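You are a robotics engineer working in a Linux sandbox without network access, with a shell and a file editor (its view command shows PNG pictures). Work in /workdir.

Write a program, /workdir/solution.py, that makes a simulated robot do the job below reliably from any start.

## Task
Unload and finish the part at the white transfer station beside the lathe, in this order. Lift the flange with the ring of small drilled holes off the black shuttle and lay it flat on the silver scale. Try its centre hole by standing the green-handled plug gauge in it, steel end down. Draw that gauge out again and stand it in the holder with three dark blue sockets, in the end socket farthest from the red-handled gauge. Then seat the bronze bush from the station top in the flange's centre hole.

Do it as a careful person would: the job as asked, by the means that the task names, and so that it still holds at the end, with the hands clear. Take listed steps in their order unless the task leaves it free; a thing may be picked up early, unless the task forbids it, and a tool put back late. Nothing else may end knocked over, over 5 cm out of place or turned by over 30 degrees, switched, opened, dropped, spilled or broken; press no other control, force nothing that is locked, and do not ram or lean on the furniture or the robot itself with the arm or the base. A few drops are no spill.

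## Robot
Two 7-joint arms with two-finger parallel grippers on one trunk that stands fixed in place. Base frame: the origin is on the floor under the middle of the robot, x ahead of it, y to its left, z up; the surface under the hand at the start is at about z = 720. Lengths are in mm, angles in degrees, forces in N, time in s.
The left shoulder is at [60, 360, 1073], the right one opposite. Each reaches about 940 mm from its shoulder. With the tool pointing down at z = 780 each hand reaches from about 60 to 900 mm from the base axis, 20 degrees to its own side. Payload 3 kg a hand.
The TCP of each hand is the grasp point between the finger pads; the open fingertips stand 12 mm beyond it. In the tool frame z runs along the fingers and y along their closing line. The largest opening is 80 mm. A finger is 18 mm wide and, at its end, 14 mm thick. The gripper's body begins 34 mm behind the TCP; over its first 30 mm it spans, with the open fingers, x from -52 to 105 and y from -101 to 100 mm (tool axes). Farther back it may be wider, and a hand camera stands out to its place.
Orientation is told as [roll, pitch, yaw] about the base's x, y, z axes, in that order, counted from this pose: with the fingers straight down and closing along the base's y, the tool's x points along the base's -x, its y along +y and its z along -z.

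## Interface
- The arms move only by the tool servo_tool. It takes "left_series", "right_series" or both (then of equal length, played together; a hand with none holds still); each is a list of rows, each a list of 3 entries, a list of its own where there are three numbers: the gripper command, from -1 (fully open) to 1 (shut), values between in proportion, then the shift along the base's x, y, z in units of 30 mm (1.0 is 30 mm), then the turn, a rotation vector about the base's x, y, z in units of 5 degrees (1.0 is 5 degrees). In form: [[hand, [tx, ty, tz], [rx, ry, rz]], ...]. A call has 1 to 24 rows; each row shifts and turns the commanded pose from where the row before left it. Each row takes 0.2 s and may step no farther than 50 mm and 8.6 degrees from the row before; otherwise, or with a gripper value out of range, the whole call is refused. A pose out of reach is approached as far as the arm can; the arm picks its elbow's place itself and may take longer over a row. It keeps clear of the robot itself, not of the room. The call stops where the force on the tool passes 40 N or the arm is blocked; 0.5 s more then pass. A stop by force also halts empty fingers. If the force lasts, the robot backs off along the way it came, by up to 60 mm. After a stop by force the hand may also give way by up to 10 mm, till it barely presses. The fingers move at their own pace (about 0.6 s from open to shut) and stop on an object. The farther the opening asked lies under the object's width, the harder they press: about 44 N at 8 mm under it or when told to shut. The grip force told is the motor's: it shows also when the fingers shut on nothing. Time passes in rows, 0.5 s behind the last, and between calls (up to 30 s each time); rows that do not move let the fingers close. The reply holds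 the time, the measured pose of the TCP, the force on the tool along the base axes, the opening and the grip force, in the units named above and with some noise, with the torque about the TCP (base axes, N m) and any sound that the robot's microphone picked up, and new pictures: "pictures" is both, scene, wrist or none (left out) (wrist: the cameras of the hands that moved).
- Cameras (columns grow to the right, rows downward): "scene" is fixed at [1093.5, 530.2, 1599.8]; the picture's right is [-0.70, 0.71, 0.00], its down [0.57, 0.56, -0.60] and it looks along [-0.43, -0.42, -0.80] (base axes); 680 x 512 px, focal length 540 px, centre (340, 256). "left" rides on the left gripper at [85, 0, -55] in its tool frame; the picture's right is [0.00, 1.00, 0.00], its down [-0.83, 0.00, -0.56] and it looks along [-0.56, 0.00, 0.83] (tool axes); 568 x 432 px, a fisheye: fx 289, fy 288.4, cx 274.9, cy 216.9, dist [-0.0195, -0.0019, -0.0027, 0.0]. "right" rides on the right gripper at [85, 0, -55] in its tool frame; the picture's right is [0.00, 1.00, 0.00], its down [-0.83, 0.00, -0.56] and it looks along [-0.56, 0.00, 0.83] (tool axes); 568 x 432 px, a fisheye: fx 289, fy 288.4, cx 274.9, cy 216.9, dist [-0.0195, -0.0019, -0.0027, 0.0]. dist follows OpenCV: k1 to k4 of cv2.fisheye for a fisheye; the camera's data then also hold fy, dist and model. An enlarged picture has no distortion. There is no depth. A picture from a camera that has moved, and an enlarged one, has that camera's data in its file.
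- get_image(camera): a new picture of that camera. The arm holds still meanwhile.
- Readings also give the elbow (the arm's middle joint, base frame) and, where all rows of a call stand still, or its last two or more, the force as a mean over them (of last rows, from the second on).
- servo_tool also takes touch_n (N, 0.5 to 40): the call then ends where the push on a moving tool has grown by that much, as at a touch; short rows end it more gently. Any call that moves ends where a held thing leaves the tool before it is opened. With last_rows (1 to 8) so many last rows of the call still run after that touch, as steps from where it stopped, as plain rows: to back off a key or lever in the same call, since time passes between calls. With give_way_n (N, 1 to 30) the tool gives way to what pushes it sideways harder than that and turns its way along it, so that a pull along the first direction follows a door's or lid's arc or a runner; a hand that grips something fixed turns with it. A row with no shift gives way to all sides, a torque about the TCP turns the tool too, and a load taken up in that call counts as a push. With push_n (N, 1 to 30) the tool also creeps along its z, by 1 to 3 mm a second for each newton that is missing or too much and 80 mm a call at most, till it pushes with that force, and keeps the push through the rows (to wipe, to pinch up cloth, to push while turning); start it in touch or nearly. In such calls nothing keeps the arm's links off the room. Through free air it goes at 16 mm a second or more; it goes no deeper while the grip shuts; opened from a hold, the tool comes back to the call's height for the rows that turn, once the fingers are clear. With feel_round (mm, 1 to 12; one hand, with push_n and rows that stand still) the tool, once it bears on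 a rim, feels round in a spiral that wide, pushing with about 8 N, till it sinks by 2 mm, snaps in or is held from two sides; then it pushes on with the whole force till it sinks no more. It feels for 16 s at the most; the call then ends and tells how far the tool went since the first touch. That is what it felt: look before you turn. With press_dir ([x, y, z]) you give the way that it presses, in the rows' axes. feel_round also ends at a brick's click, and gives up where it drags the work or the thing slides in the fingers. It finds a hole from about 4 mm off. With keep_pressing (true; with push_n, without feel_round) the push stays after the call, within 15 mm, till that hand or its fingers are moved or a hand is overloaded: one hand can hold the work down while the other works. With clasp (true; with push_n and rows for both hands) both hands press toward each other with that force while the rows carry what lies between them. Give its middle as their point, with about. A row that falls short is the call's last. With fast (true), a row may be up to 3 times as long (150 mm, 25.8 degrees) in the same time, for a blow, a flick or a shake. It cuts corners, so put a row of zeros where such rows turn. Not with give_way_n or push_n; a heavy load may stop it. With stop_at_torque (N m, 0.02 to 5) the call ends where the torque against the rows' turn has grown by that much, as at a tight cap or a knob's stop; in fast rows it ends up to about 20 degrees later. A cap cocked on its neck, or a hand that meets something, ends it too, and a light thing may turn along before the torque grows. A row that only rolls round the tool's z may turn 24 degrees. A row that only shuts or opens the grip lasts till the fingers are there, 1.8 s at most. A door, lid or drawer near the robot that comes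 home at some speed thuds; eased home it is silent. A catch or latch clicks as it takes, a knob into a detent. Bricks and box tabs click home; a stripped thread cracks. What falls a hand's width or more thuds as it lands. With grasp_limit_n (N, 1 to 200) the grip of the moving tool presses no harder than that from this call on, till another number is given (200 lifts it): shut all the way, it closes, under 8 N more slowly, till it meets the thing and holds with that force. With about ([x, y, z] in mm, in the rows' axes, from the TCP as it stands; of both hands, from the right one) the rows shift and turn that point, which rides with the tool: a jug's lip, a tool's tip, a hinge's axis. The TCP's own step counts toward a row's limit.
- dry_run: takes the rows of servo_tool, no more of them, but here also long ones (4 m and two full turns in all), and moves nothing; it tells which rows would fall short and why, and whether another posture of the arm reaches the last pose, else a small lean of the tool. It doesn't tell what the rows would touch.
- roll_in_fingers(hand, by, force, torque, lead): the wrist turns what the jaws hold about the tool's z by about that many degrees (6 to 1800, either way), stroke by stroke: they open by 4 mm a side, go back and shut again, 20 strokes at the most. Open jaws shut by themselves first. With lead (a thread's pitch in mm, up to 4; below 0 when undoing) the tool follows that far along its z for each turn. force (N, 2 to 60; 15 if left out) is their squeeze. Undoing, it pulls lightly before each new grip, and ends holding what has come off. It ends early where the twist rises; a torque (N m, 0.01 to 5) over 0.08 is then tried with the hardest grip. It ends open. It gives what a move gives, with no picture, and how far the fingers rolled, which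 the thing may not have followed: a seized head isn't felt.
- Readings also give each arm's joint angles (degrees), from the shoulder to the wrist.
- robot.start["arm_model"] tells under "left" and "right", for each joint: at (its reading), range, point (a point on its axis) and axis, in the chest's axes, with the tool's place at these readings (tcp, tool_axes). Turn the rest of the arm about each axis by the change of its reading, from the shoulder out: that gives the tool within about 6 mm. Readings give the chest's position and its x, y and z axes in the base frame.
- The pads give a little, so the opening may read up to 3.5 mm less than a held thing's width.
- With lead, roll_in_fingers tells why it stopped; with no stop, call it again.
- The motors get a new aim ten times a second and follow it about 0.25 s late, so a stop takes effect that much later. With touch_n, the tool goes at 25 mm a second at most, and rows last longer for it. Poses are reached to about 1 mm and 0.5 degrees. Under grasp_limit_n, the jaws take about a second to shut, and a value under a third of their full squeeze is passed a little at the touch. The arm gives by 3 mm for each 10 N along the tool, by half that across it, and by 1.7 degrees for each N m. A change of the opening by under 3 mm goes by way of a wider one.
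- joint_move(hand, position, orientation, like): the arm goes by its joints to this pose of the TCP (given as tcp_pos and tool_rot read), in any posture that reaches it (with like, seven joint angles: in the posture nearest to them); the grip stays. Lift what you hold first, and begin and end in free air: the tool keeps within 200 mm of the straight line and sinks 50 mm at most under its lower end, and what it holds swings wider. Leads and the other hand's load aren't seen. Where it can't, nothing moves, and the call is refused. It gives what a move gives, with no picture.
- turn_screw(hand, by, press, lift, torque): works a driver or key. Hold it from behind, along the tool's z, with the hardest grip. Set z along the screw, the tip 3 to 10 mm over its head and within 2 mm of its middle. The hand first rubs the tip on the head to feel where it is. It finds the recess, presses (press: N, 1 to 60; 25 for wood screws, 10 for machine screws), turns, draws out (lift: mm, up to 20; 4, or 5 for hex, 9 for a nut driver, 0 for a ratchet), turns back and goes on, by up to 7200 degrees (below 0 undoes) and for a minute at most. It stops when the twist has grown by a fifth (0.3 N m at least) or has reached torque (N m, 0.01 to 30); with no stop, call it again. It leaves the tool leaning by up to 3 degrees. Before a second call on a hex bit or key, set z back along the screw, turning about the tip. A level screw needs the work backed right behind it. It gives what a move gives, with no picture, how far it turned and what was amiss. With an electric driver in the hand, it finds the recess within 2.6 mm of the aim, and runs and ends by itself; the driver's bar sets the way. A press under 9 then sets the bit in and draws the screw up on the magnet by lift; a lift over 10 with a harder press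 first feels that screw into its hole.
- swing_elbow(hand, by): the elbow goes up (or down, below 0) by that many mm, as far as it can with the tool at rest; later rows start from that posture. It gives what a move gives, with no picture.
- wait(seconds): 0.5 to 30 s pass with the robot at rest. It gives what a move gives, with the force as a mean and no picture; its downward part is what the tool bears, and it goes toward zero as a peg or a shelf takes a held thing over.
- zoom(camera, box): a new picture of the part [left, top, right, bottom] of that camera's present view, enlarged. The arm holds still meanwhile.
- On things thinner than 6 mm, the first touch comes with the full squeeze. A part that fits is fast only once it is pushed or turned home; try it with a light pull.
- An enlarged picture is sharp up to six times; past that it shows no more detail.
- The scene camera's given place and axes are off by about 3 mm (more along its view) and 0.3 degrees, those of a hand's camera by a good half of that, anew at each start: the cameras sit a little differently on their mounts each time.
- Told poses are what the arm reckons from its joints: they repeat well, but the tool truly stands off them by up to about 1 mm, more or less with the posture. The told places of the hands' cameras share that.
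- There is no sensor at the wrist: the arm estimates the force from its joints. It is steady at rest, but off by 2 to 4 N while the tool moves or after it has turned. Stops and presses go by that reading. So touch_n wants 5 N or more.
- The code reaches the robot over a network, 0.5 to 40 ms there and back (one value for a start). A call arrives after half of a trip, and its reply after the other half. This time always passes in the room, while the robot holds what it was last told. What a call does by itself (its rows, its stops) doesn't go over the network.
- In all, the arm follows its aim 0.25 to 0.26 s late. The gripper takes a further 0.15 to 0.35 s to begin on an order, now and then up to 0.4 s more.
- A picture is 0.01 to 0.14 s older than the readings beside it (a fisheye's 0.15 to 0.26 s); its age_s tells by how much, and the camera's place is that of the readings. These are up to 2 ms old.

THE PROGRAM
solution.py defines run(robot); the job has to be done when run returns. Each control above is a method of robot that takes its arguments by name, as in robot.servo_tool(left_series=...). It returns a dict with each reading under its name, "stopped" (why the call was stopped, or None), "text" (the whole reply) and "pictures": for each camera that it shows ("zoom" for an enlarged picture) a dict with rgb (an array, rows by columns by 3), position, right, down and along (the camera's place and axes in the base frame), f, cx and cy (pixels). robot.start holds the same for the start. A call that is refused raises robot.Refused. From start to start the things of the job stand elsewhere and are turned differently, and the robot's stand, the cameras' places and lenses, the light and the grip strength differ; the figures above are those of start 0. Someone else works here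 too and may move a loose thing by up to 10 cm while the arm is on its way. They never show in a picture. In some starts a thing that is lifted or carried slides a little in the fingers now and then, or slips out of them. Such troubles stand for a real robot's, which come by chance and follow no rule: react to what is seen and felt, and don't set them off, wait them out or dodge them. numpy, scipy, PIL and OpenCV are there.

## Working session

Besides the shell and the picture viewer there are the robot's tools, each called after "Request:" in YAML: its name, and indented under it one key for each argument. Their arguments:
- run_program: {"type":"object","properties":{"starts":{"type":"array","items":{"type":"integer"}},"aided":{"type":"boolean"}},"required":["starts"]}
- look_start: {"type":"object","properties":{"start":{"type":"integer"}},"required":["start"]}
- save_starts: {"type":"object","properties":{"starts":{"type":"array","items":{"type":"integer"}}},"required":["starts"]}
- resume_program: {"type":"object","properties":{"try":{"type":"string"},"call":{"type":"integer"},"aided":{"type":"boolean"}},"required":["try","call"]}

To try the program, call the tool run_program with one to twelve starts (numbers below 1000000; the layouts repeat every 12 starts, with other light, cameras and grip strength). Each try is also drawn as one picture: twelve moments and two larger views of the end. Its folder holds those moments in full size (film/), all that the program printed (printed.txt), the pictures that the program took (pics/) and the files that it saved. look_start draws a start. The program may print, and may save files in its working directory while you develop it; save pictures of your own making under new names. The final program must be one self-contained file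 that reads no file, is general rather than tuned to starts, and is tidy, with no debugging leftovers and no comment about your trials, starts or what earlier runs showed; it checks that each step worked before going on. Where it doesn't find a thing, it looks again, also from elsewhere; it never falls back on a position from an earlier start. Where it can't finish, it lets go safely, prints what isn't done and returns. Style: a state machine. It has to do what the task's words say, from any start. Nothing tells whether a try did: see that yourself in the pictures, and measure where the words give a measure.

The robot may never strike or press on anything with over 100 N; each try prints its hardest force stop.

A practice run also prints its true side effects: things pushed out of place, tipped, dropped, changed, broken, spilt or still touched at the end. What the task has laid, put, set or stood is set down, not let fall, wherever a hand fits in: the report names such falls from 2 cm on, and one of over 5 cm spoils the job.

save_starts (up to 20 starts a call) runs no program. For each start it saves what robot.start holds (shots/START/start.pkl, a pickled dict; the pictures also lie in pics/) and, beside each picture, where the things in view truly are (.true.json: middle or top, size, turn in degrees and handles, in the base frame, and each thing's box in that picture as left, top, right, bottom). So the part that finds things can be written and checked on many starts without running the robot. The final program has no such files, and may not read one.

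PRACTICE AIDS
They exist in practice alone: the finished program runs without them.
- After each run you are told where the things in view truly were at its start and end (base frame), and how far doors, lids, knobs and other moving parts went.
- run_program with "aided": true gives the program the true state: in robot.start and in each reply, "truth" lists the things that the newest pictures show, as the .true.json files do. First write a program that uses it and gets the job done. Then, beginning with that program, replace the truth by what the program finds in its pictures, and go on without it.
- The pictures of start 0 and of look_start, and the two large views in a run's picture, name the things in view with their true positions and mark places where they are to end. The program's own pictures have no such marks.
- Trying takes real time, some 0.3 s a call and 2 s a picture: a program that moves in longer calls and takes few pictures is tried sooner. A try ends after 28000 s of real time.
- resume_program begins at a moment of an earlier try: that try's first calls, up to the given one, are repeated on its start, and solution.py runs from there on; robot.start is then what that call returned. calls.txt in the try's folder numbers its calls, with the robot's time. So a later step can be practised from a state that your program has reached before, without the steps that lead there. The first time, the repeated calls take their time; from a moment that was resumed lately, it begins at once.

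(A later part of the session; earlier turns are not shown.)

```bash
cd /workdir/dev && cat src/80_job*
```

```text
# ---------------------------------------------------------------- the job

SETBACKS_ALLOWED = 14
SAG_ROOM = 12.0
# The fingers have little play round the flange; these shifts, round it and outward, are tried in turn.
FLANGE_SHIFTS = np.array([(0, -0.4), (0, -1.6), (2, -1.2), (-2, -1.2), (0, 1.2), (3.5, -1), (-3.5, -1), (0, -3)])
LOOKOUT_HEIGHT = STATION_TOP + 255.0
LOOKOUTS = np.array([[-400, -120, 0], [-400, 80, 0], [-100, 40, 0], [-60, -240, 0], [-400, -330, 0]])


class Cell:
    """The robot at the station: it looks, and moves its arms clear of what it has seen."""

    def __init__(self, robot):
        self.robot = robot
        self.arms = [Arm(robot, name) for name in ("left", "right")]
        self.eyes = {arm: Camera(robot, arm.name, arm) for arm in self.arms}
        self.scene = Camera(robot, "scene")
        self.bench = Bench()
        self.held = self.hold = None

    def other(self, arm):
        return self.arms[arm is self.arms[0]]

    def nearer_arm(self, point):
        return min(self.arms, key=lambda arm: apart(arm.shoulder, point))

    def held_place(self):
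        return self.arm.tool @ np.linalg.inv(self.hold)

    def check_grip(self):
        if self.held:
            least, most = HANDLING[self.held].widths
            if not least < self.arm.width < most:
                thing, self.held = self.held, None
                self.bench.forget(thing, middle_of(thing, self.held_place()))
                raise Setback(f"the {thing} is not in the fingers")

    # Moving.

    def planner(self, arm):
        other = self.other(arm)
        load = load_of(self.held, self.hold) if self.held and arm is self.arm else NO_LOAD
        if self.held == GAUGE:
            load = np.vstack([load, load + [0, 0, SAG_ROOM, 0]])
        solids = self.bench.obstacles(self.held) + other.solids(other.pose)
        return Planner(arm, solids, max(arm.width, arm.opening), load)

    def went(self, stop):
        """Check that a move has run to its end, and that what was held still is."""
        self.check_grip()
        if stop:
            raise Setback(f"the arm did not get through ({stop})")

    def travel(self, arm, goal, short=0.0):
        """Go to a pose by a free way, slowly where there is little room; maybe stop short of it."""
        planner = self.planner(arm)
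        corners = planner.route(arm.aim, goal)
        if corners is None:
            raise Setback(f"the {arm.name} arm finds no free way")
        poses = np.vstack([planner.paced(a, b) for a, b in zip(corners, corners[1:])])
        poses = poses[:np.argmax(apart(poses, goal) < short) + 1] if short else poses
        self.went(arm.play([*poses, poses[-1]]))
        if np.abs(arm.pose - arm.aim).max() > 3:
            arm.aim = arm.pose

    def withdraw(self, enough=ROUTE_ROOM):
        """Go straight up till the hand and what it holds have enough room, or as far as that helps."""
        poses = shifted(self.arm.aim, np.outer(np.arange(0, 70, 5), UP))
        best = self.planner(self.arm).room(poses).clip(max=enough).argmax()
        if best:
            self.went(self.arm.slide(poses[best], pace=4))

    def park(self, arm):
        pose = np.r_[arm.shoulder + 520 * heading(20.0 * arm.side) + 10 * UP, 0, 0, 0]
        if np.abs(arm.aim - pose).max() > 10:
            self.travel(arm, pose)

    def engage(self, arm):
        """Make this the working arm, with the other out of its way."""
        self.park(self.other(arm))
        self.arm = arm

    # Looking.

    def take(self, camera):
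        blockers = [solid for arm in self.arms for solid in
                    (placed(hand_solids(arm.width), arm.tool) if arm is camera.arm else arm.solids(arm.pose))]
        return camera.take(blockers)

    def behind_load(self, view):
        if not self.held:
            return view
        view = copy.copy(view)
        view.blockers = view.blockers + placed(MODELS[self.held].solids, self.held_place())
        return view

    def glance(self, camera=None):
        """Take a view, with the working hand's camera if no other is named, and learn from it."""
        view = self.take(camera or self.eyes[self.arm])
        if self.held and not camera:
            self.measure_hold(view)
        self.bench.review(self.behind_load(view), [name for name in MODELS if name != self.held])
        return view

    def close_up(self, view, name, places):
        if name == FLANGE:
            return view
        return self.eyes[self.arm].enlarge(view, np.vstack([outline_points(name, place) for place in places]))

    def measure_hold(self, view):
        """See how the thing sits in the fingers: it may have slid, or swung about their closing line."""
        self.went(self.arm.play([self.arm.aim]))
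        bench, name, place, tool = self.bench, self.held, self.held_place(), self.arm.tool
        views = [self.close_up(view, name, [place])]
        fit = unless_outdone(bench.track(views, name, place, 4, SETTLED),
                             bench.track(views, name, place, 8, LOOSE), 0.12 if name == FLANGE else 0.05)
        for angles, stride in ((range(-24, 25, 8), 7), (range(-96, 97, 12), 12)):
            if fit.score > SURE_SCORE - 0.1 * (stride > 7):
                break
            swings = turned_about(origin_of(tool), turn(np.outer(angles, tool[:3, 1])))
            guesses = [swung @ frame(-UP * sag) @ place for swung in swings
                       for sag in range(0, 30 if name == GAUGE else 14, stride)]
            views = [self.close_up(view, name, guesses)]
            rough = best_fit(bench.measure(views, name, guess, 5, PINCHED) for guess in guesses
                             if bench.exposure(view, name, guess) > 0.3)
            fit = unless_outdone(fit, bench.track(views, name, rough.frame, 4, LOOSE), 0.1)
        if fit.score > FIND_SCORE:
            self.hold = np.linalg.inv(untwisted(fit.frame, place)) @ tool

    def inspect(self, name, view):
        """Measure a thing that is close to the working hand."""
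        place = self.bench.places[name]
        detail = self.close_up(view, name, [place])
        fit = self.bench.examine(self.behind_load(detail), name, place)
        if fit.score < KEEP_SCORE:
            self.bench.missing.add(name)
            raise Setback(f"the {name} is not where it was seen")
        self.bench.note(name, fit.frame, detail.grain(origin_of(place)))
        return self.bench.places[name]

    def look_over(self, point, yaw=None):
        """Look down on a point from above all that stands on the station."""
        yaw = self.arm.aim[5] if yaw is None else yaw
        backs, yaws = combinations([0, 70, 140, 210], yaw + np.arange(-270, 271, 15)).T
        spots = np.r_[point[:2], LOOKOUT_HEIGHT] - backs[:, None] * heading(yaws)
        poses = np.c_[spots, 0 * yaws, 0 * yaws, yaws]
        costs = 3 * tightness(self.planner(self.arm).room(poses)) + 0.4 * backs + 0.3 * np.abs(yaws - yaw)
        if costs.min() < np.inf:
            self.travel(self.arm, poses[costs.argmin()])
        return self.glance()

    def search(self, names):
        """Look for those of the things that are missing: where they were, then all over the station."""
        def lost():
            return [name for name in names if name in self.bench.missing and name != self.held]

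        if lost():
            self.glance(self.scene)
        points = [self.bench.last_seen[name] for name in lost() if name in self.bench.last_seen]
        points += list(carry_points(self.bench.station, LOOKOUTS))
        for point in points:
            if lost():
                self.engage(self.arm if self.held else self.nearer_arm(point))
                self.look_over(point)
            if lost():
                self.glance(self.scene)
        if lost() and not self.held:
            self.park(self.arm)
            view = self.glance(self.scene)
            for point in points:
                self.bench.review(self.scene.enlarge(view, point + ring(230, 50)[:, :3]), lost())
        if lost():
            raise Setback(f"not found: {', '.join(lost())}")


class Job(Cell):
    """The state machine.  Each state is a method that returns the next state."""

    def __init__(self, robot):
        super().__init__(robot)
        self.steps = list(STEPS)
        self.setbacks = Counter()
        self.failed_poses = []
        self.surveyed = self.centred = False
        self.way = self.rest = None

    def run(self):
        state = self.survey
        while state:
            try:
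                state = state()
            except (Setback, self.robot.Refused) as setback:
                print(f"Setback while going to {self.step.words}: {setback}.")
                state = self.retry(self.recover)

    def retry(self, state):
        self.setbacks[self.step] += 1
        return state if self.setbacks[self.step] <= SETBACKS_ALLOWED else self.give_up

    @property
    def step(self):
        return self.steps[0] if self.steps else STEPS[-1]

    @property
    def options(self):
        return Options(self.bench, self.step, [self.arm, self.other(self.arm)], self.failed_poses)

    @property
    def depth(self):
        return self.step.depth if self.way.support else 0.0

    def find_things(self):
        self.search([self.step.thing, self.step.support] + [RED_GAUGE] * (self.step is STOW_GAUGE))

    def in_hand(self):
        return [Way(0.0, self.arm, self.arm.aim, self.hold)]

    def best_way(self):
        self.find_things()
        if self.held:
            return self.options.best_way(self.in_hand())
        return self.options.way_from(self.bench.places[self.step.thing])

    def choose_way(self):
        way = self.best_way()
        if way.cost == np.inf:
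            self.bench.missing.update([self.step.thing, self.step.support])
            raise Setback(f"no hand can take the {self.step.thing} there")
        self.way = way
        self.engage(way.arm)

    def is_done(self, step):
        place = self.bench.places[step.thing]
        miss = origin_of(np.linalg.inv(seat_of(step, self.bench.places)) @ place)
        on_seat = scale_margin(miss) > -14 if step is LAY_FLANGE else np.hypot(*miss[:2]) < 7
        return on_seat and abs(miss[2]) < 5 and slant(axis_of(place)) < (5 if step is LAY_FLANGE else 10)

    def sight_home(self, rise=0.0):
        """Look at what is held and at its resting place; give the pose that brings them together."""
        view = self.glance()
        if self.depth:
            self.inspect(self.way.support, view)
            self.rest = frame(origin_of(seat_of(self.step, self.bench.places)), self.rest[:3, :3])
        home = self.arm.poses(self.rest @ self.hold)
        planner = self.options.planner(self.arm, self.hold, self.way.support)
        if planner.length(home, self.way.put) > 20 or planner.room(raised(home, rise)[None])[0] < 1:
            raise Setback(f"the {self.held} has slid, or its resting place has moved")
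        return home

    # The states.

    def survey(self):
        """Find the station and the things on it."""
        views = [self.take(camera) for camera in (self.scene, *self.eyes.values())]
        for arm, yaw in itertools.product(self.arms, (-20, 15, -55)):
            if self.bench.find_station(views):
                break
            self.engage(arm)
            self.travel(arm, np.r_[arm.shoulder + 520 * heading(yaw * arm.side) + 30 * UP, 0, 0, yaw * arm.side])
            views = [self.take(camera) for camera in (self.scene, self.eyes[arm])]
        if self.bench.station is None:
            print("The station was not found.")
            return self.give_up
        middle = carry_points(self.bench.station, np.array([[-260.0, -100.0, 0.0]]))[0]
        self.engage(self.nearer_arm(middle))
        overview = self.look_over(middle, bearing(self.bench.station[:3, 0]) - 90 * self.arm.side)
        fit = self.bench.fit_station([overview, *views[1:]], STANDING)
        if fit.score > KEEP_SCORE:
            self.bench.station = fit.frame
        self.scene.correct(self.bench.station, self.bench.fit_station(views[:1], (8, 8, 8, 0, 0, 0)))
        for view in views[::-1]:
            self.bench.review(view, [name for name in MODELS if name in self.bench.missing])
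        self.surveyed = True
        return self.locate

    def locate(self):
        """See where the step's things are now, and choose a hand and a hold."""
        way = self.best_way()
        point = self.bench.last_seen[self.step.thing]
        if way.cost == np.inf or self.setbacks[self.step]:
            self.engage(way.arm or self.nearer_arm(point))
            self.look_over(point, self.arm.aim[5] + 60 * (self.setbacks[self.step] % 3 - 1))
        elif apart(way.arm.pose, way.pick) > 60:
            self.engage(way.arm)
            self.look_over(point, way.pick[5])
        if self.step.support == FLANGE and not self.is_done(LAY_FLANGE):
            self.steps.insert(0, LAY_FLANGE)
            return self.retry(self.verify)
        if self.step.thing != FLANGE and self.is_done(self.step):
            return self.verify
        self.choose_way()
        return self.approach

    def approach(self):
        """Bring the open fingers over the thing, and measure it from there."""
        thing, arm, way = self.step.thing, self.arm, self.way
        expected = self.bench.places[thing]
        arm.opening = HANDLING[thing].opening
        self.travel(arm, raised(way.pick, HOVER))
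        seen = untwisted(self.inspect(thing, self.glance()), expected)
        if self.is_done(self.step) and thing != FLANGE:
            return self.verify
        pose = arm.poses(seen @ np.linalg.inv(expected) @ frame_of(way.pick))
        if has_fallen(thing, expected):
            pose[3:5] = way.pick[3:5]
        planner = self.options.planner(arm)
        if (planner.length(pose, way.pick) > 25 or axis_of(seen) @ axis_of(expected) < 0.95
                or planner.room(planner.line(arm.aim, pose)).min() < 2):
            raise Setback(f"the {thing} or something near it is not where it was seen")
        self.way = way._replace(pick=pose)
        return self.grip

    def grip(self):
        """Lower the fingers round the thing and shut them."""
        thing, arm, pose = self.step.thing, self.arm, self.way.pick
        place = self.bench.places[thing]
        way_in, goals = 25 * UP, [pose]
        if thing == FLANGE:
            way_in = 28 * axis_of(place)
            along = unit(np.cross(way_in, pose[:3] - origin_of(place)))
            goals = shifted(pose, FLANGE_SHIFTS @ [along, np.cross(along, axis_of(place))])
        self.failed_poses.append(pose)
        self.went(arm.slide(shifted(pose, 1.5 * way_in)))
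        for goal in goals:
            self.went(arm.settle(shifted(goal, way_in)))
            if arm.feel(goal, within=4):
                break
        else:
            raise Setback(f"the fingers met something before they were round the {thing}")
        arm.set_fingers(0.0)
        self.held, self.hold = thing, self.way.hold
        self.check_grip()
        self.failed_poses.pop()
        hanging = thing == GAUGE and slant(axis_of(self.held_place())) < 5
        return self.swing_up if hanging and has_fallen(thing, place) else self.lift

    def swing_up(self):
        """Raise the handle of a fallen gauge in a light grip, so that it swings upright on its plug."""
        arm, place = self.arm, self.bench.places[GAUGE]
        hinge = unit(np.cross(axis_of(place), UP))
        pivot = origin_of(place) - PLUG_RADIUS * np.cross(hinge, axis_of(place))
        spoke = arm.pose[:3] - 4 * UP - pivot
        arc = turn(np.outer(np.linspace(0, slant(axis_of(place)), 36), hinge)) @ spoke - spoke
        paths = [shifted(arm.aim, arc * [share, share, 1.03]) for share in (0.9, 0.5, 0.0)]
        planner = self.options.planner(arm)
        arm.set_fingers(0.0, LIGHT_GRIP)
        self.went(arm.play(max(paths, key=lambda path: min(planner.room(path[4:]).min(), 10))))
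        arm.set_fingers(0.0)
        return self.lift

    def lift(self):
        """Lift the thing clear, and see how it is held."""
        self.went(self.arm.slide(raised(self.arm.aim, LIFT), pace=4))
        self.bench.forget(self.held, self.arm.pose[:3])
        self.glance()
        return self.carry

    def carry(self):
        """Bring the thing over its resting place, with a look ahead on the way."""
        for short in (150.0, 0.0):
            self.choose_way()
            self.withdraw(LEAST_ROOM)
            self.travel(self.arm, raised(self.way.put, LIFT), short)
            if short:
                self.glance(self.scene)
                self.glance()
        self.rest = frame_of(self.way.put) @ np.linalg.inv(self.hold)
        return self.shift_grip if self.depth and grip_shift(self.held, self.hold) else self.align

    def shift_grip(self):
        """Stand the bush beside the bore, and take it by the collar, which leaves its sleeve free."""
        arm, rise = self.arm, grip_shift(BUSH, self.hold)
        self.sight_home(rise)
        ledge = self.rest @ LEDGE
        pose = arm.poses(ledge @ self.hold)
        self.went(arm.settle(raised(pose, 8)))
        stands = arm.feel(raised(pose, -3), within=7)
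        self.went(None if stands else "the bush met something")
        arm.set_fingers(2 * COLLAR_RADIUS + 8)
        self.held = None
        self.bench.note(BUSH, ledge)
        self.went(arm.slide(raised(pose, grip_shift(BUSH, self.hold)), pace=4))
        arm.set_fingers(0.0)
        self.held, self.hold = BUSH, np.linalg.inv(ledge) @ arm.tool
        self.way = self.way._replace(put=raised(self.way.put, rise))
        self.went(arm.slide(raised(arm.aim, 6), pace=3))
        return self.align

    def align(self):
        """Line the thing up just over its resting place, by sight."""
        arm, way = self.arm, self.way
        for _ in range(4):
            goal = raised(self.sight_home(), self.depth + 6)
            miss = np.linalg.norm(goal[:3] - arm.pose[:3])
            self.went(arm.settle(goal))
            if miss < 2.5 or not self.depth:
                break
        return self.check_scale if way.support == SCALE else self.enter if way.side else self.lower

    def check_scale(self):
        """Make sure that the scale is still under the flange; else go back to where it can be seen."""
        place = self.bench.places[SCALE]
        views = [self.behind_load(self.take(camera)) for camera in (self.eyes[self.arm], self.scene)]
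        fit = self.bench.track(views, SCALE, place)
        there = fit.score > FIND_SCORE and apart(origin_of(fit.frame), origin_of(place)) < 8
        if not there and self.setbacks[self.step] < 4:
            self.bench.missing.add(SCALE)
            self.went(self.arm.slide(raised(self.way.put, LIFT)))
            self.travel(self.arm, self.way.pick)
            raise Setback("the scale is not where it was seen")
        return self.lower

    def enter(self):
        """Dip the edge of the tilted thing into the bore, and right it against the bore's wall."""
        def pose(ahead, height, tilt=ENTRY_TILT):
            return self.arm.poses(self.rest @ entry(self.way.side, ahead, self.depth + height, tilt) @ self.hold)

        self.went(self.arm.settle(pose(-4.5, 3)))
        righting = [pose(ahead, -3, tilt) for ahead, tilt in np.linspace((2, ENTRY_TILT), (3.5, 0), 12)]
        self.went(self.arm.play([*np.linspace(pose(-4.5, 3), pose(-4.5, -3), 5),
                                 *np.linspace(pose(-4.5, -3), pose(2, -3), 6), *righting, pose(2.7, -3, 0)]))
        return self.lower

    def lower(self):
        """Lower the thing until it bears on its support, or is well inside it."""
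        arm = self.arm
        home = arm.poses(self.rest @ self.hold)
        down = arm.feel(raised(arm.aim, home[2] - 8 - arm.aim[2]), within=8 + max(self.depth - 9, 6),
                        forces=(10, 14, 19))
        self.check_grip()
        if not down:
            self.failed_poses.append(self.way.put)
            raise Setback(f"the {self.held} does not go down")
        if self.way.side:
            dragged = frame((origin_of(self.held_place()) - origin_of(self.rest)) * [1, 1, 0])
            self.rest = dragged @ self.rest
            self.bench.note(FLANGE, dragged @ self.bench.places[FLANGE])
        return self.release

    def release(self):
        """Let go, and draw the fingers clear."""
        arm, thing = self.arm, self.held
        if self.depth:
            self.went(arm.slide(raised(arm.aim, 1.5)))
        arm.set_fingers(HANDLING[thing].opening)
        self.held = None
        self.bench.note(thing, self.rest if slant(axis_of(self.rest)) > 40 else frame(origin_of(self.rest)))
        if thing == BUSH and self.way.support:
            return self.press_home
        self.went(arm.slide(raised(arm.aim, HOVER), pace=5))
        if self.way.support:
            return self.verify
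        self.glance()
        return self.retry(self.locate)

    def press_home(self):
        """Push the bush down with the fingertips until its collar bears."""
        arm = self.arm
        self.went(arm.slide(raised(arm.aim, 20), pace=5))
        arm.set_fingers(12.0)
        tip = carry_points(arm.tool, FINGERTIP * UP[None])[0]
        self.went(arm.slide(shifted(arm.aim, (origin_of(self.rest) - tip) * [1, 1, 0])))
        arm.feel(raised(arm.aim, origin_of(self.rest)[2] + BUSH_TOP - 6 - tip[2]), within=8, forces=(14, 20))
        self.went(arm.slide(raised(arm.aim, HOVER - 10)))
        arm.set_fingers(FULL_OPENING)
        return self.verify

    def verify(self):
        """Check that the thing rests by itself where it should."""
        step = self.step
        self.robot.wait(seconds=1.5)
        if step is LAY_FLANGE:
            self.bench.missing.add(SCALE)
            self.inspect(FLANGE, self.look_over(self.bench.last_seen[FLANGE]))
        else:
            view = self.glance()
            self.inspect(step.thing, view)
            self.inspect(step.support, view)
        self.find_things()
        if not self.is_done(step):
            raise Setback(f"the {step.thing} does not rest where it should")
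        if step is LAY_FLANGE and not self.centred and self.can_centre():
            self.centred = True
            return self.locate
        print(f"Done: {step.words}.")
        del self.steps[:1]
        return self.locate if self.steps else self.finish

    def can_centre(self):
        """Whether a new hold would bring the flange clearly nearer to the middle of the scale."""
        way = self.options.direct(self.options.picks(self.bench.places[FLANGE]))
        if way.cost == np.inf:
            return False
        scale, flange = (origin_of(self.bench.places[name]) for name in (SCALE, FLANGE))
        return apart(origin_of(frame_of(way.put) @ np.linalg.inv(way.hold)), scale) < apart(flange, scale) - 20

    def recover(self):
        """Get clear, and take the step up again."""
        if not self.held:
            self.arm.set_fingers(max(self.arm.opening, HANDLING[self.step.thing].opening))
        self.withdraw()
        return self.carry if self.held else self.locate if self.surveyed else self.survey

    def finish(self):
        """Get clear, and see that all is still as it was left."""
        self.look_over(self.bench.last_seen[FLANGE])
        self.park(self.arm)
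        self.glance(self.scene)
        self.steps = [step for step in (STOW_GAUGE, SEAT_BUSH) if not self.is_done(step)]
        if self.steps:
            raise Setback(f"the {self.step.thing} seems to have been moved")
        print("The job is done.")

    def give_up(self):
        """Set down what is held, get clear, and tell what is left."""
        arm, troubles = self.arm, (Setback, self.robot.Refused)
        if self.held:
            with contextlib.suppress(*troubles, StopIteration):
                self.withdraw()
                self.travel(arm, raised(next(self.options.stopovers(self.in_hand()))[0].put, HOVER))
            with contextlib.suppress(*troubles):
                arm.feel(raised(arm.aim, STATION_TOP - arm.aim[2]), within=0)
        with contextlib.suppress(*troubles):
            self.held = None
            arm.set_fingers(max(arm.opening, HANDLING[self.step.thing].opening))
            arm.slide(raised(arm.aim, HOVER), pace=5)
            self.park(arm)
        print("Not done: " + "; ".join(step.words for step in self.steps) + ".")


def run(robot):
    Job(robot).run()
```

```bash
cd /workdir/dev && cat src/30_models* src/50_planning* src/60_robot*
```

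```text
# ---------------------------------------------------------------- the station and its things

# A thing's own frame has its origin in the middle of its foot, and z up.  The station's frame
# lies on its top under the middle of the shuttle, with x along the rails, away from the holder.
STATION_TOP, STATION_X, STATION_Y = 720.0, (-542.0, 223.0), (-372.0, 190.0)
SHUTTLE_PIN = 62.0
FLANGE_RADIUS, RECESS_RADIUS, HUB_RADIUS, MOUTH_RADIUS = 90.0, 55.0, 32.0, 15.8
FLANGE_TOP, BORE_MOUTH, HUB_TOP = 32.0, 26.0, 24.0
GAUGE_TOP, HANDLE_TOP, HANDLE_RADIUS = 115.0, 113.0, 9.0
PLUG_TOP, PLUG_LEAD, PLUG_RADIUS = 34.0, 0.5, 14.7
BUSH_TOP, COLLAR_EDGE, COLLAR_SEAT, SLEEVE_LEAD = 28.0, 27.0, 25.0, 0.5
COLLAR_RADIUS, SLEEVE_RADIUS, LINING_RADIUS = 18.0, 14.7, 10.4
GAUGE_LIE, BUSH_LIE = 94.0, 83.0                    # their tilts when they lie on their sides
SCALE_HALF, SCALE_TOP, TARE_KEY = (85.0, 110.0), 18.0, (56.0, -86.0)
SOCKET_PITCH, SOCKET_TOP, SOCKET_FLOOR, SOCKET_OUTER, SOCKET_INNER = 58.0, 33.0, 8.0, 27.5, 16.25

STATION_FLOORS = [box(STATION_X, STATION_Y, (-700, 0)), box((-438, 138), (-90, 150), (0, 7))]
STATION_SOLIDS = [
    box((-430, 118), (-68, -52), (0, 22)),          # rails
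    box((-430, 118), (22, 38), (0, 22)),
    box((-61, 61), (-78, 80), (0, 40)),             # shuttle, its disc and its pin
    drum(42, (0, 44), y=-15),
    drum(14, (0, SHUTTLE_PIN), y=-15),
    box((-410, 88), (80, 128), (0, 62)),            # drive cylinder, carriage, cable chain, hose
    box((-30, 30), (55, 128), (0, 68)),
    box((-260, 90), (148, 182), (0, 22)),
    box((-405, -255), (128, 215), (20, 50), 30),
    box((-336, -298), (-282, -247), (0, 198)),      # post, with its bar and orange plate
    box((-495, -336), (-255, -246), (166, 190)),
    box((-507, -437), (-247, -242), (32, 188)),
    box((128, 170), (-335, -278), (0, 95)),         # valve block on its post, and slanted cylinder
    box((106, 195), (-335, -230), (95, 222)),
    box((135, 185), (-230, -150), (70, 185)),
    box((135, 185), (-150, -72), (50, 125)),
    box((135, 185), (-112, -72), (0, 50)),
]
FLANGE_RIM = drum(FLANGE_RADIUS, (HUB_TOP, FLANGE_TOP))
KEEP_OUT = [
    box((-545, -485), (105, 200), (0, 30)),         # the corner where a loose socket is kept
    box((-1900, -1190), (-540, -20), (-720, 1500)),  # the cabinet behind the robot
]

# A shape gives its outline for an eye, the solids that hide parts of that outline, the colour
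# channels that show it best, and how far (mm) a true edge may lie off the outline.
Shape = namedtuple("Shape", "outline core channels slack")

GREY = np.array([[0.33], [0.33], [0.33]])
GREEN = np.array([[-0.9, 0.2], [1.2, 0.2], [-0.3, 0.2]])
RED = np.array([[0.9, 0.2], [-0.45, 0.2], [-0.45, 0.2]])
BRONZE = np.array([[0.6, 0.15], [0.4, 0.15], [-1.0, 0.15]])
BLUE = np.array([[-0.7, 0.33], [0.0, 0.33], [1.2, 0.33]])


def rectangle(xs, ys, z, shade=0, count=20):
    return polygon([(xs[i], ys[j], z) for i, j in ((0, 0), (1, 0), (1, 1), (0, 1))], shade, count)


def near_arc(radius, z, eye):
    outline = ring(radius, z)
    return outline[facing(outline, eye)]


def station_outline(eye):
    return np.vstack([
        rectangle(STATION_X, STATION_Y, 0),
        edge((-438, 150, 6), (-438, -90, 6), -1, 24), edge((-438, -90, 6), (-90, -90, 6), -1, 30),
        *(edge((-425, y, 24), (-110, y, 24), shade, 14)
          for y, shade in ((-68, 1), (-52, -1), (22, 1), (38, -1))),
        *(edge((x, -244, 40), (x, -244, 180), 0, 12) for x in (-508, -436))])


def flange_outline(eye):
    return np.vstack([ring(FLANGE_RADIUS, FLANGE_TOP - 0.5), near_arc(FLANGE_RADIUS, HUB_TOP, eye),
                      ring(RECESS_RADIUS, FLANGE_TOP, -1, 72), ring(MOUTH_RADIUS, BORE_MOUTH, 0, 24)])


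def gauge_outline(eye):
    corners = HANDLE_RADIUS * heading(60.0 * np.arange(6))
    lit = facing(polygon(corners, count=1), eye)
    lines = [edge(corners[k] + UP * PLUG_TOP, corners[k] + UP * HANDLE_TOP, -1 if lit[k] else 1, 20)
             for k in range(6) if lit[k] != lit[k - 1]]
    cap = polygon(corners + UP * HANDLE_TOP, count=5)
    return np.vstack([*lines, cap[facing(cap, eye) != (eye[2] > GAUGE_TOP)],
                      ring(PLUG_RADIUS, PLUG_TOP, 0, 36), near_arc(PLUG_RADIUS, PLUG_LEAD, eye),
                      flanks(PLUG_RADIUS, (PLUG_LEAD, PLUG_TOP), eye, 5)])


def bush_outline(eye):
    if eye[2] > BUSH_TOP / 2:
        rings = [ring(COLLAR_RADIUS, COLLAR_EDGE), ring(LINING_RADIUS, BUSH_TOP, 0, 36),
                 near_arc(SLEEVE_RADIUS, SLEEVE_LEAD, eye)]
    else:
        rings = [ring(COLLAR_RADIUS, COLLAR_SEAT), ring(LINING_RADIUS, 0.0, 0, 36),
                 ring(SLEEVE_RADIUS, SLEEVE_LEAD)]
    return np.vstack([*rings, flanks(SLEEVE_RADIUS, (SLEEVE_LEAD, COLLAR_SEAT), eye, 8 if abs(unit(eye)[2]) > 0.5 else 20)])


def scale_outline(eye):
    sides = rectangle(*np.outer(SCALE_HALF, (-1, 1)), SCALE_TOP, count=24)
    return np.vstack([sides[np.any(np.abs(sides[:, :2]) < np.subtract(SCALE_HALF, 14.0), axis=1)],
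                      rectangle((-30, 30), (-97, -73), SCALE_TOP, count=6), ring(9, SCALE_TOP, -1, 28, *TARE_KEY)])


def holder_outline(eye):
    return np.vstack([ring(radius, SOCKET_TOP, shade, 32, x) for x in SOCKET_PITCH * np.arange(-1, 2)
                      for radius, shade in ((SOCKET_OUTER, 0), (SOCKET_INNER, -1))])


def finger_outline(eye):
    return np.vstack([line for side in (-1, 1) for line in (
        edge((9, side * 48.8, -5), (9, side * 48.8, 9), -side, 14),
        edge((-8, side * 47.3, -6.2), (8, side * 47.3, -6.2), -side, 10),
        edge((9, side * 44, 9.8), (9, side * 52, 9.8), 0, 8))])


STATION = Shape(station_outline, [], GREY, 2.5)
OPEN_FINGERS = Shape(finger_outline, [], GREY, 0.3)

# A model has a shape, the solids that it fills and a hull of points on which it can come to rest;
# maybe also a paint that shows at its spots.
Model = namedtuple("Model", "shape solids hull paint spots", defaults=(None, None))


def hoops(*sections):
    return np.vstack([ring(radius, z, count=12)[:, :3] for radius, z in sections])


def gauge_model(channels, paint):
    core = [drum(7.2, (PLUG_TOP, HANDLE_TOP - 1)), drum(PLUG_RADIUS - 1, (2, PLUG_TOP - 1))]
    solids = [drum(HANDLE_RADIUS, (0, GAUGE_TOP)), drum(PLUG_RADIUS, (0, PLUG_TOP))]
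    hull = hoops((PLUG_RADIUS, 0), (PLUG_RADIUS, PLUG_TOP), *((8, z) for z in (55, 70, 85, 100, 113)))
    spots = edge(UP * 45, UP * 105)[:, :3]
    return Model(Shape(gauge_outline, core, channels, 0.7), solids, hull, paint, spots)


FLANGE, SCALE, HOLDER, RED_GAUGE, GAUGE, BUSH = "flange", "scale", "holder", "red gauge", "green gauge", "bush"
CARRIED = (FLANGE, GAUGE, BUSH)
MODELS = {
    FLANGE: Model(Shape(flange_outline, [], GREY, 0.8),
                  [drum(FLANGE_RADIUS, (HUB_TOP - 2, BORE_MOUTH)), drum(HUB_RADIUS, (0, HUB_TOP))],
                  hoops((HUB_RADIUS, 0), (FLANGE_RADIUS, HUB_TOP), (FLANGE_RADIUS, FLANGE_TOP))),
    SCALE: Model(Shape(scale_outline, [], np.c_[GREY, GREEN[:, 0]], 1.8),
                 [box(*np.outer(SCALE_HALF, (-1, 1)), (0, SCALE_TOP), 15)],
                 lattice(np.linspace(-70, 70, 6), np.linspace(-95, 95, 8))),
    RED_GAUGE: gauge_model(RED, Paint(0, 13, 0.35)),
    GAUGE: gauge_model(GREEN, Paint(138, 28, 0.3)),
    HOLDER: Model(Shape(holder_outline, [], BLUE, 0.8),
                  [box((-86, 86), (-28, 28), (0, SOCKET_TOP), 28), box((-90, 90), (-35, 35), (0, SOCKET_FLOOR))],
                  lattice(np.linspace(-80, 80, 8), (-25, 0, 25)), Paint(220, 30, 0.12),
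                  np.vstack([ring(22, SOCKET_TOP, 0, 12, x) for x in SOCKET_PITCH * np.arange(-1, 2)])[:, :3]),
    BUSH: Model(Shape(bush_outline, [drum(17.3, (25.5, 26.5)), drum(14.0, (1.5, 27))], BRONZE, 0.5),
                [drum(COLLAR_RADIUS, (0, BUSH_TOP))],
                hoops((SLEEVE_RADIUS, 0), (COLLAR_RADIUS, COLLAR_SEAT), (COLLAR_RADIUS, BUSH_TOP)),
                Paint(36, 12, 0.25), hoops((13, 3), (13, 15), (14, COLLAR_EDGE))),
}


# ---------------------------------------------------------------- the arms' build, and planning

UPPER_ARM, FOREARM, FOREARM_DROOP, WRIST_OFFSET, WRIST_LENGTH = 326.6, 392.8, 12.1, 88.0, 207.0
FULL_OPENING, FINGERTIP = 80.0, 12.0
LEAST_ROOM, ROUTE_ROOM, AMPLE_ROOM = 6.0, 18.0, 60.0

# The gripper body and its corners, the box and camera on it, and the last link;
# then that link's beak and cable, which are mirrored on the right arm.
HAND_BALLS = np.vstack([
    balls(22, [0], np.linspace(-82, 82, 9), [-54, -80]), balls(10, [-9, 9], [-93, 93], [-42]),
    balls(18, [-36], [-8, 8], [-48, -68]), balls(24, [90], [-4, 4], [-59]),
    balls(13, [65], [0], [-80]), balls(13, [47], [0], [-92]),
    balls(36, [0], [0], [-92]), balls(50, [0], [0], [-135, -170, -207, -240])])
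LEFT_WRIST_BALLS = np.vstack([balls(34, [-12, 12], [60], [-128]), balls(16, [0], [-88, -62], [-112])])
# The forearm, from the wrist to the elbow: how far inward, how far back, and the radius.
FOREARM_BALLS = np.array([[-5, 0, 56], [35, 0, 60], [72, 0, 64], [65, 70, 58], [45, 140, 58],
                          [10, 210, 60], [0, 300, 70], [0, FOREARM, 100]])
NO_LOAD = np.zeros((0, 4))

Posture = namedtuple("Posture", "wrist elbow hinge slack")


def finger_balls(opening):
    sides = np.array([-1, 1])
    return np.vstack([balls(8, [-3, 3], sides * (opening / 2 + 7), [4, -4]),
                      balls(12, [0], sides * (opening / 2 + 16), [-15, -27])])


def hand_solids(opening):
    """What hides a hand camera's view: the gripper's body and its fingers."""
    return [box((-28, 28), (-105, 105), (-100, -34))] + [
        box((-10, 10), side * (opening / 2 + np.array(ys)), zs)
        for side in (-1, 1) for ys, zs in (((0.5, 16), (-8, FINGERTIP)), ((7, 30), (-35, -6)))]


class Build:
    """An arm's geometry, with the elbow over the line from the shoulder to the wrist."""

    def __init__(self, shoulder, side):
        self.shoulder, self.side = shoulder, side
        self.column = drum(95, (0, shoulder[2] + 70), *shoulder[:2])
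        self.balls = np.vstack([HAND_BALLS, LEFT_WRIST_BALLS * [1, side, 1, 1]])

    def easy_yaw(self, points):
        """The yaw that has the last joint in the middle of its range."""
        return bearing(points[..., :3] - self.shoulder) - 45.0 * self.side

    def poses(self, tools):
        """Poses for tool frames, each yaw counted the way round that the last joint can take."""
        poses = pose_of(tools)
        easy = self.easy_yaw(poses)
        poses[..., 5] = easy + wrap(poses[..., 5] - easy)
        return poses

    def posture(self, poses):
        """Where the joints are, and how far (mm or degrees) the arm is from a limit."""
        tools = frame_of(poses)
        axis = axis_of(tools)
        root = origin_of(tools) - WRIST_LENGTH * axis
        forearm = unit((root - self.shoulder) * [1, 1, 0]) - 0.5 * UP
        for _ in range(4):
            outward = unit(forearm - dot(forearm, axis)[..., None] * axis)
            wrist = root - WRIST_OFFSET * outward
            span = np.linalg.norm(wrist - self.shoulder, axis=-1, keepdims=True)
            ahead = (wrist - self.shoulder) / span
            above = unit(UP - ahead[..., 2:] * ahead)
            rise = np.arccos(np.clip((FOREARM ** 2 + span ** 2 - UPPER_ARM ** 2) / (2 * FOREARM * span), -1, 1))
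            droop = rise + np.radians(FOREARM_DROOP)
            forearm = ahead * np.cos(droop) - above * np.sin(droop)
        elbow = wrist - FOREARM * (ahead * np.cos(rise) - above * np.sin(rise))
        hinge = np.cross(outward, axis)
        bend = np.degrees(np.arccos(dot(forearm, axis).clip(-1, 1)))
        back = -tools[..., :3, 0]
        twist = np.degrees(np.arctan2(dot(back, hinge), dot(back, outward))) + 45.0 * self.side
        roughly = poses[..., 5] - self.easy_yaw(poses)
        twist = roughly + wrap(twist - roughly)
        slack = np.min([UPPER_ARM + FOREARM - span[..., 0], apart(wrist, self.shoulder) - 190.0,
                        bend - 10.0, 2 * (158.0 - np.abs(twist))], axis=0)
        return Posture(wrist, elbow, -self.side * hinge, slack)

    def solids(self, pose):
        """The arm in rough, as it stands in the way of the other arm or of the scene camera."""
        wrist, elbow, hinge, _ = self.posture(pose)
        hand = [box((-32, 32), (-105, 105), (-125, -34)), box((-52, 112), (-20, 20), (-100, -36)),
                box((-10, 10), (-68, 68), (-34, FINGERTIP)), drum(70, (-280, -100))]
        return placed(hand, frame_of(pose)) + [
            rod(wrist - 15 * hinge, wrist + 80 * hinge, 60), rod(wrist + 30 * hinge, elbow, 80),
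            rod(elbow, self.shoulder, 100), self.column]


class Planner:
    """Measures the room that an arm, with what it holds, has among solids, and finds it ways.

    A planner for taking or setting down lets the fingers and the load come right down on things.
    """

    def __init__(self, build, solids, opening, load=NO_LOAD, down=False):
        self.build = build
        self.solids = [*solids, build.column]
        self.balls = np.vstack([build.balls, finger_balls(opening), load])
        self.radii = np.r_[self.balls[:, 3], FOREARM_BALLS[:, 2]]
        self.close = np.zeros(len(self.radii))
        self.close[len(build.balls):len(self.balls)] = down

    def room(self, poses):
        wrist, elbow, hinge, slack = self.build.posture(poses)
        room = np.minimum(slack, AMPLE_ROOM)
        live = np.flatnonzero(room > -AMPLE_ROOM / 4)
        back = unit(elbow - wrist)
        links = [wrist + aside * hinge + behind * back for aside, behind, _ in FOREARM_BALLS]
        centres = np.concatenate([carry_points(frame_of(poses)[live], self.balls[:, :3]),
                                  np.stack(links, axis=1)[live]], axis=1)
        centres[..., 2] += (LEAST_ROOM + 4) * self.close
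        lows, highs = (centres - self.radii[:, None]).min(axis=1), (centres + self.radii[:, None]).max(axis=1)
        for solid in self.solids:
            middle, extent = origin_of(solid.frame), np.abs(solid.frame[:3, :3]) @ solid.half
            gap = np.maximum(lows - middle - extent, middle - extent - highs).max(axis=1)
            near = gap < room[live].clip(0)
            gaps = solid.distance(centres[near]) - self.radii
            gaps += 5 * self.close * (gaps - LEAST_ROOM).clip(0)
            room[live[near]] = np.minimum(room[live[near]], gaps.min(axis=1))
        return room

    @staticmethod
    def length(a, b):
        return np.linalg.norm((b - a) * [1, 1, 1, 3, 3, 1.8], axis=-1)

    def line(self, a, b):
        return np.linspace(a, b, 2 + int(self.length(a, b) / 8))

    def paced(self, a, b):
        """A pose for each row from a to b: close together at the ends and where room is tight."""
        poses = self.line(a, b)
        from_ends = np.minimum(self.length(a, poses), self.length(b, poses))
        pace = np.clip(np.minimum(0.5 * self.room(poses), 8 + 0.5 * from_ends), 9, 30)
        rows = np.maximum(self.length(poses[0], poses[1]) / pace[1:], np.abs(poses[1] - poses[0])[3:].sum() / 7.5)
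        clock = np.r_[0, np.cumsum(rows + 1e-6)]
        shares = np.interp(np.linspace(0, clock[-1], int(clock[-1]) + 2), clock, np.linspace(0, 1, len(poses)))
        return a + np.r_[shares[1:], 1][:, None] * (b - a)

    def route(self, start, goal):
        """Corners of a free way: straight, else over the top, else round by random trees."""
        ends = self.room(np.array([start, goal]))

        def free(*corners):
            poses = np.vstack([self.line(a, b) for a, b in zip(corners, corners[1:])])
            wanted = np.minimum(ends[0] - 2 + 0.08 * self.length(start, poses),
                                ends[1] - 2 + 0.08 * self.length(goal, poses))
            return np.all(self.room(poses) >= wanted.clip(max=ROUTE_ROOM))

        if free(start, goal):
            return [start, goal]
        for level in max(start[2], goal[2]) + np.arange(0, 260, 20):
            over_start, over_goal = raised(start, level - start[2]), raised(goal, level - goal[2])
            for bends in ([], [np.r_[over_goal[:3], start[3:]]], [np.r_[over_start[:3], goal[3:]]]):
                corners = [start, over_start, *bends, over_goal, goal]
                if free(*corners):
                    return self.shortened(corners, free)
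        corners = self.explore(start, goal, free)
        return corners and self.shortened(corners, free)

    def explore(self, start, goal, free):
        random = np.random.default_rng(0)
        trees = [[[start]], [[goal]]]
        for attempt in range(1200):
            aim = start + random.uniform(0, 1, 6) * (goal - start)
            aim = raised(aim, 60) + random.normal(0, [90, 90, 70, 6, 10, 30])
            reached = []
            for tree in trees if attempt % 2 else trees[::-1]:
                branch = tree[np.argmin(self.length(np.array([way[-1] for way in tree]), aim))]
                for pose in np.linspace(branch[-1], aim, 2 + int(self.length(branch[-1], aim) / 40))[1:]:
                    if not free(branch[-1], pose):
                        break
                    branch = branch + [pose]
                    tree.append(branch)
                aim = branch[-1]
                reached.append(branch)
            if np.allclose(reached[0][-1], reached[1][-1]):
                corners = reached[0] + reached[1][::-1]
                return corners if attempt % 2 else corners[::-1]
        return None

    @staticmethod
    def shortened(corners, free):
        kept = [0]
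        while kept[-1] < len(corners) - 1:
            here = kept[-1]
            kept.append(next(k for k in range(len(corners) - 1, here, -1)
                             if k == here + 1 or free(corners[here], corners[k])))
        return [corners[k] for k in kept]


# ---------------------------------------------------------------- arms and cameras

FULL_GRIP, LIGHT_GRIP = 200.0, 6.0


class Setback(Exception):
    """Something did not go as it should; the job may try again."""


class Arm(Build):
    """Moves one arm and keeps its latest readings."""

    def __init__(self, robot, name):
        start = robot.start
        shoulder = np.array(start["arm_model"][name]["point"][1]) @ np.array(start["chest axes"])
        super().__init__(start["chest position"] + shoulder, 1 if name == "left" else -1)
        self.robot, self.name = robot, name
        self.opening = FULL_OPENING
        self.read(start)
        self.aim = self.pose

    def read(self, reply):
        self.tool = frame_of([*reply[f"{self.name}_tcp_pos"], *reply[f"{self.name}_tool_rot"]])
        self.pose = self.poses(self.tool)
        self.width = reply[f"{self.name}_width"]

    def play(self, poses, **options):
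        """Pass through the poses, one in each row.  Tell why the arm stopped early, if it did."""
        for first in range(0, len(poses), 24):
            part = np.array([self.aim, *poses[first:first + 24]])
            axes = Rotation.from_euler("xyz", part[:, 3:], degrees=True)
            turns = (axes[1:] * axes[:-1].inv()).as_rotvec(degrees=True)
            rows = [[1 - 2 * self.opening / FULL_OPENING, (step / 30).tolist(), (twist / 5).tolist()]
                    for step, twist in zip(np.diff(part[:, :3], axis=0), turns)]
            reply = self.robot.servo_tool(**{f"{self.name}_series": rows}, **options)
            self.read(reply)
            self.aim = part[-1]
            lag = np.abs(self.pose - self.aim)
            if reply["stopped"] or lag[:3].max() > 15 or lag[3:].max() > 6:
                self.aim = self.pose
                return reply["stopped"] or "it fell short"
        return None

    def slide(self, goal, pace=8.0, **options):
        """Go straight to a pose, by that many mm in each row, and come to rest."""
        change = np.abs(goal - self.aim)
        rows = int(max(np.linalg.norm(change[:3]) / pace, change[3:].sum() / 3)) + 1
        return self.play([*np.linspace(self.aim, goal, rows + 1)[1:], goal], **options)

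    def settle(self, goal):
        """Go to a pose nearby, and take out what error the arm leaves."""
        for _ in range(3):
            stop = self.slide(goal)
            error = np.abs(self.pose - goal)
            if stop or (error[:3].max() < 0.6 and error[3:5].max() < 0.4):
                return stop
            self.aim = goal + 0.8 * (self.pose - goal)
        self.aim = goal
        return None

    def feel(self, goal, within, forces=(10.0, 13.0)):
        """Creep down to a pose until something is touched; tell whether that is near enough to it.

        The force is only an estimate, so a touch that comes too early is tried again.
        """
        for force in forces:
            self.slide(goal, pace=2.5, touch_n=force)
            near = np.linalg.norm(self.pose[:3] - goal[:3]) < within
            if self.pose[2] > self.aim[2] + 1.5:
                self.slide(raised(self.aim, self.pose[2] - self.aim[2]))
            if near:
                return True
        return False

    def set_fingers(self, opening, force=FULL_GRIP):
        self.opening = opening
        self.play([self.aim] * 4, grasp_limit_n=force)


class Camera:
    """Takes views, corrected for the camera's tint and for how it sits on its mount."""

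    def __init__(self, robot, name, arm=None):
        self.robot, self.name, self.arm = robot, name, arm
        self.first = robot.start["pictures"][name]
        self.cast = colour_cast(self.first)
        self.offset = np.zeros(3)
        if arm:
            view = self.view(self.first)
            guesses = [arm.tool @ frame([0.83 * k, y, -0.56 * k]) for k in (-3, 0, 3) for y in (-1.5, 1.5)]
            self.correct(arm.tool, best_fit(fit_shape([view], OPEN_FINGERS, guess, (3, 3, 3, 0, 0, 0), 4)
                                            for guess in guesses))

    def mount_axes(self):
        return self.arm.tool[:3, :3] if self.arm else np.eye(3)

    def correct(self, known, fit):
        """Shift the camera so that a thing of known place is seen there."""
        if fit.score > FIND_SCORE:
            self.offset += (origin_of(known) - origin_of(fit.frame)) @ self.mount_axes()

    def view(self, picture, blockers=()):
        return View(picture, picture["position"] + self.mount_axes() @ self.offset, self.cast, blockers)

    def take(self, blockers):
        return self.view(self.robot.get_image(camera=self.name)["pictures"][self.name], blockers)

    def enlarge(self, view, points):
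        """An enlarged view of those of the points that the view has in its frame."""
        pixels = view.pixels(points[view.frames(points)])
        if not len(pixels):
            return view
        corners = np.clip([pixels.min(axis=0) - 20, pixels.max(axis=0) + 20], 0, view.size)
        reply = self.robot.zoom(camera=self.name, box=[int(k) for k in corners.ravel()])
        return self.view(reply["pictures"]["zoom"], view.blockers)
```

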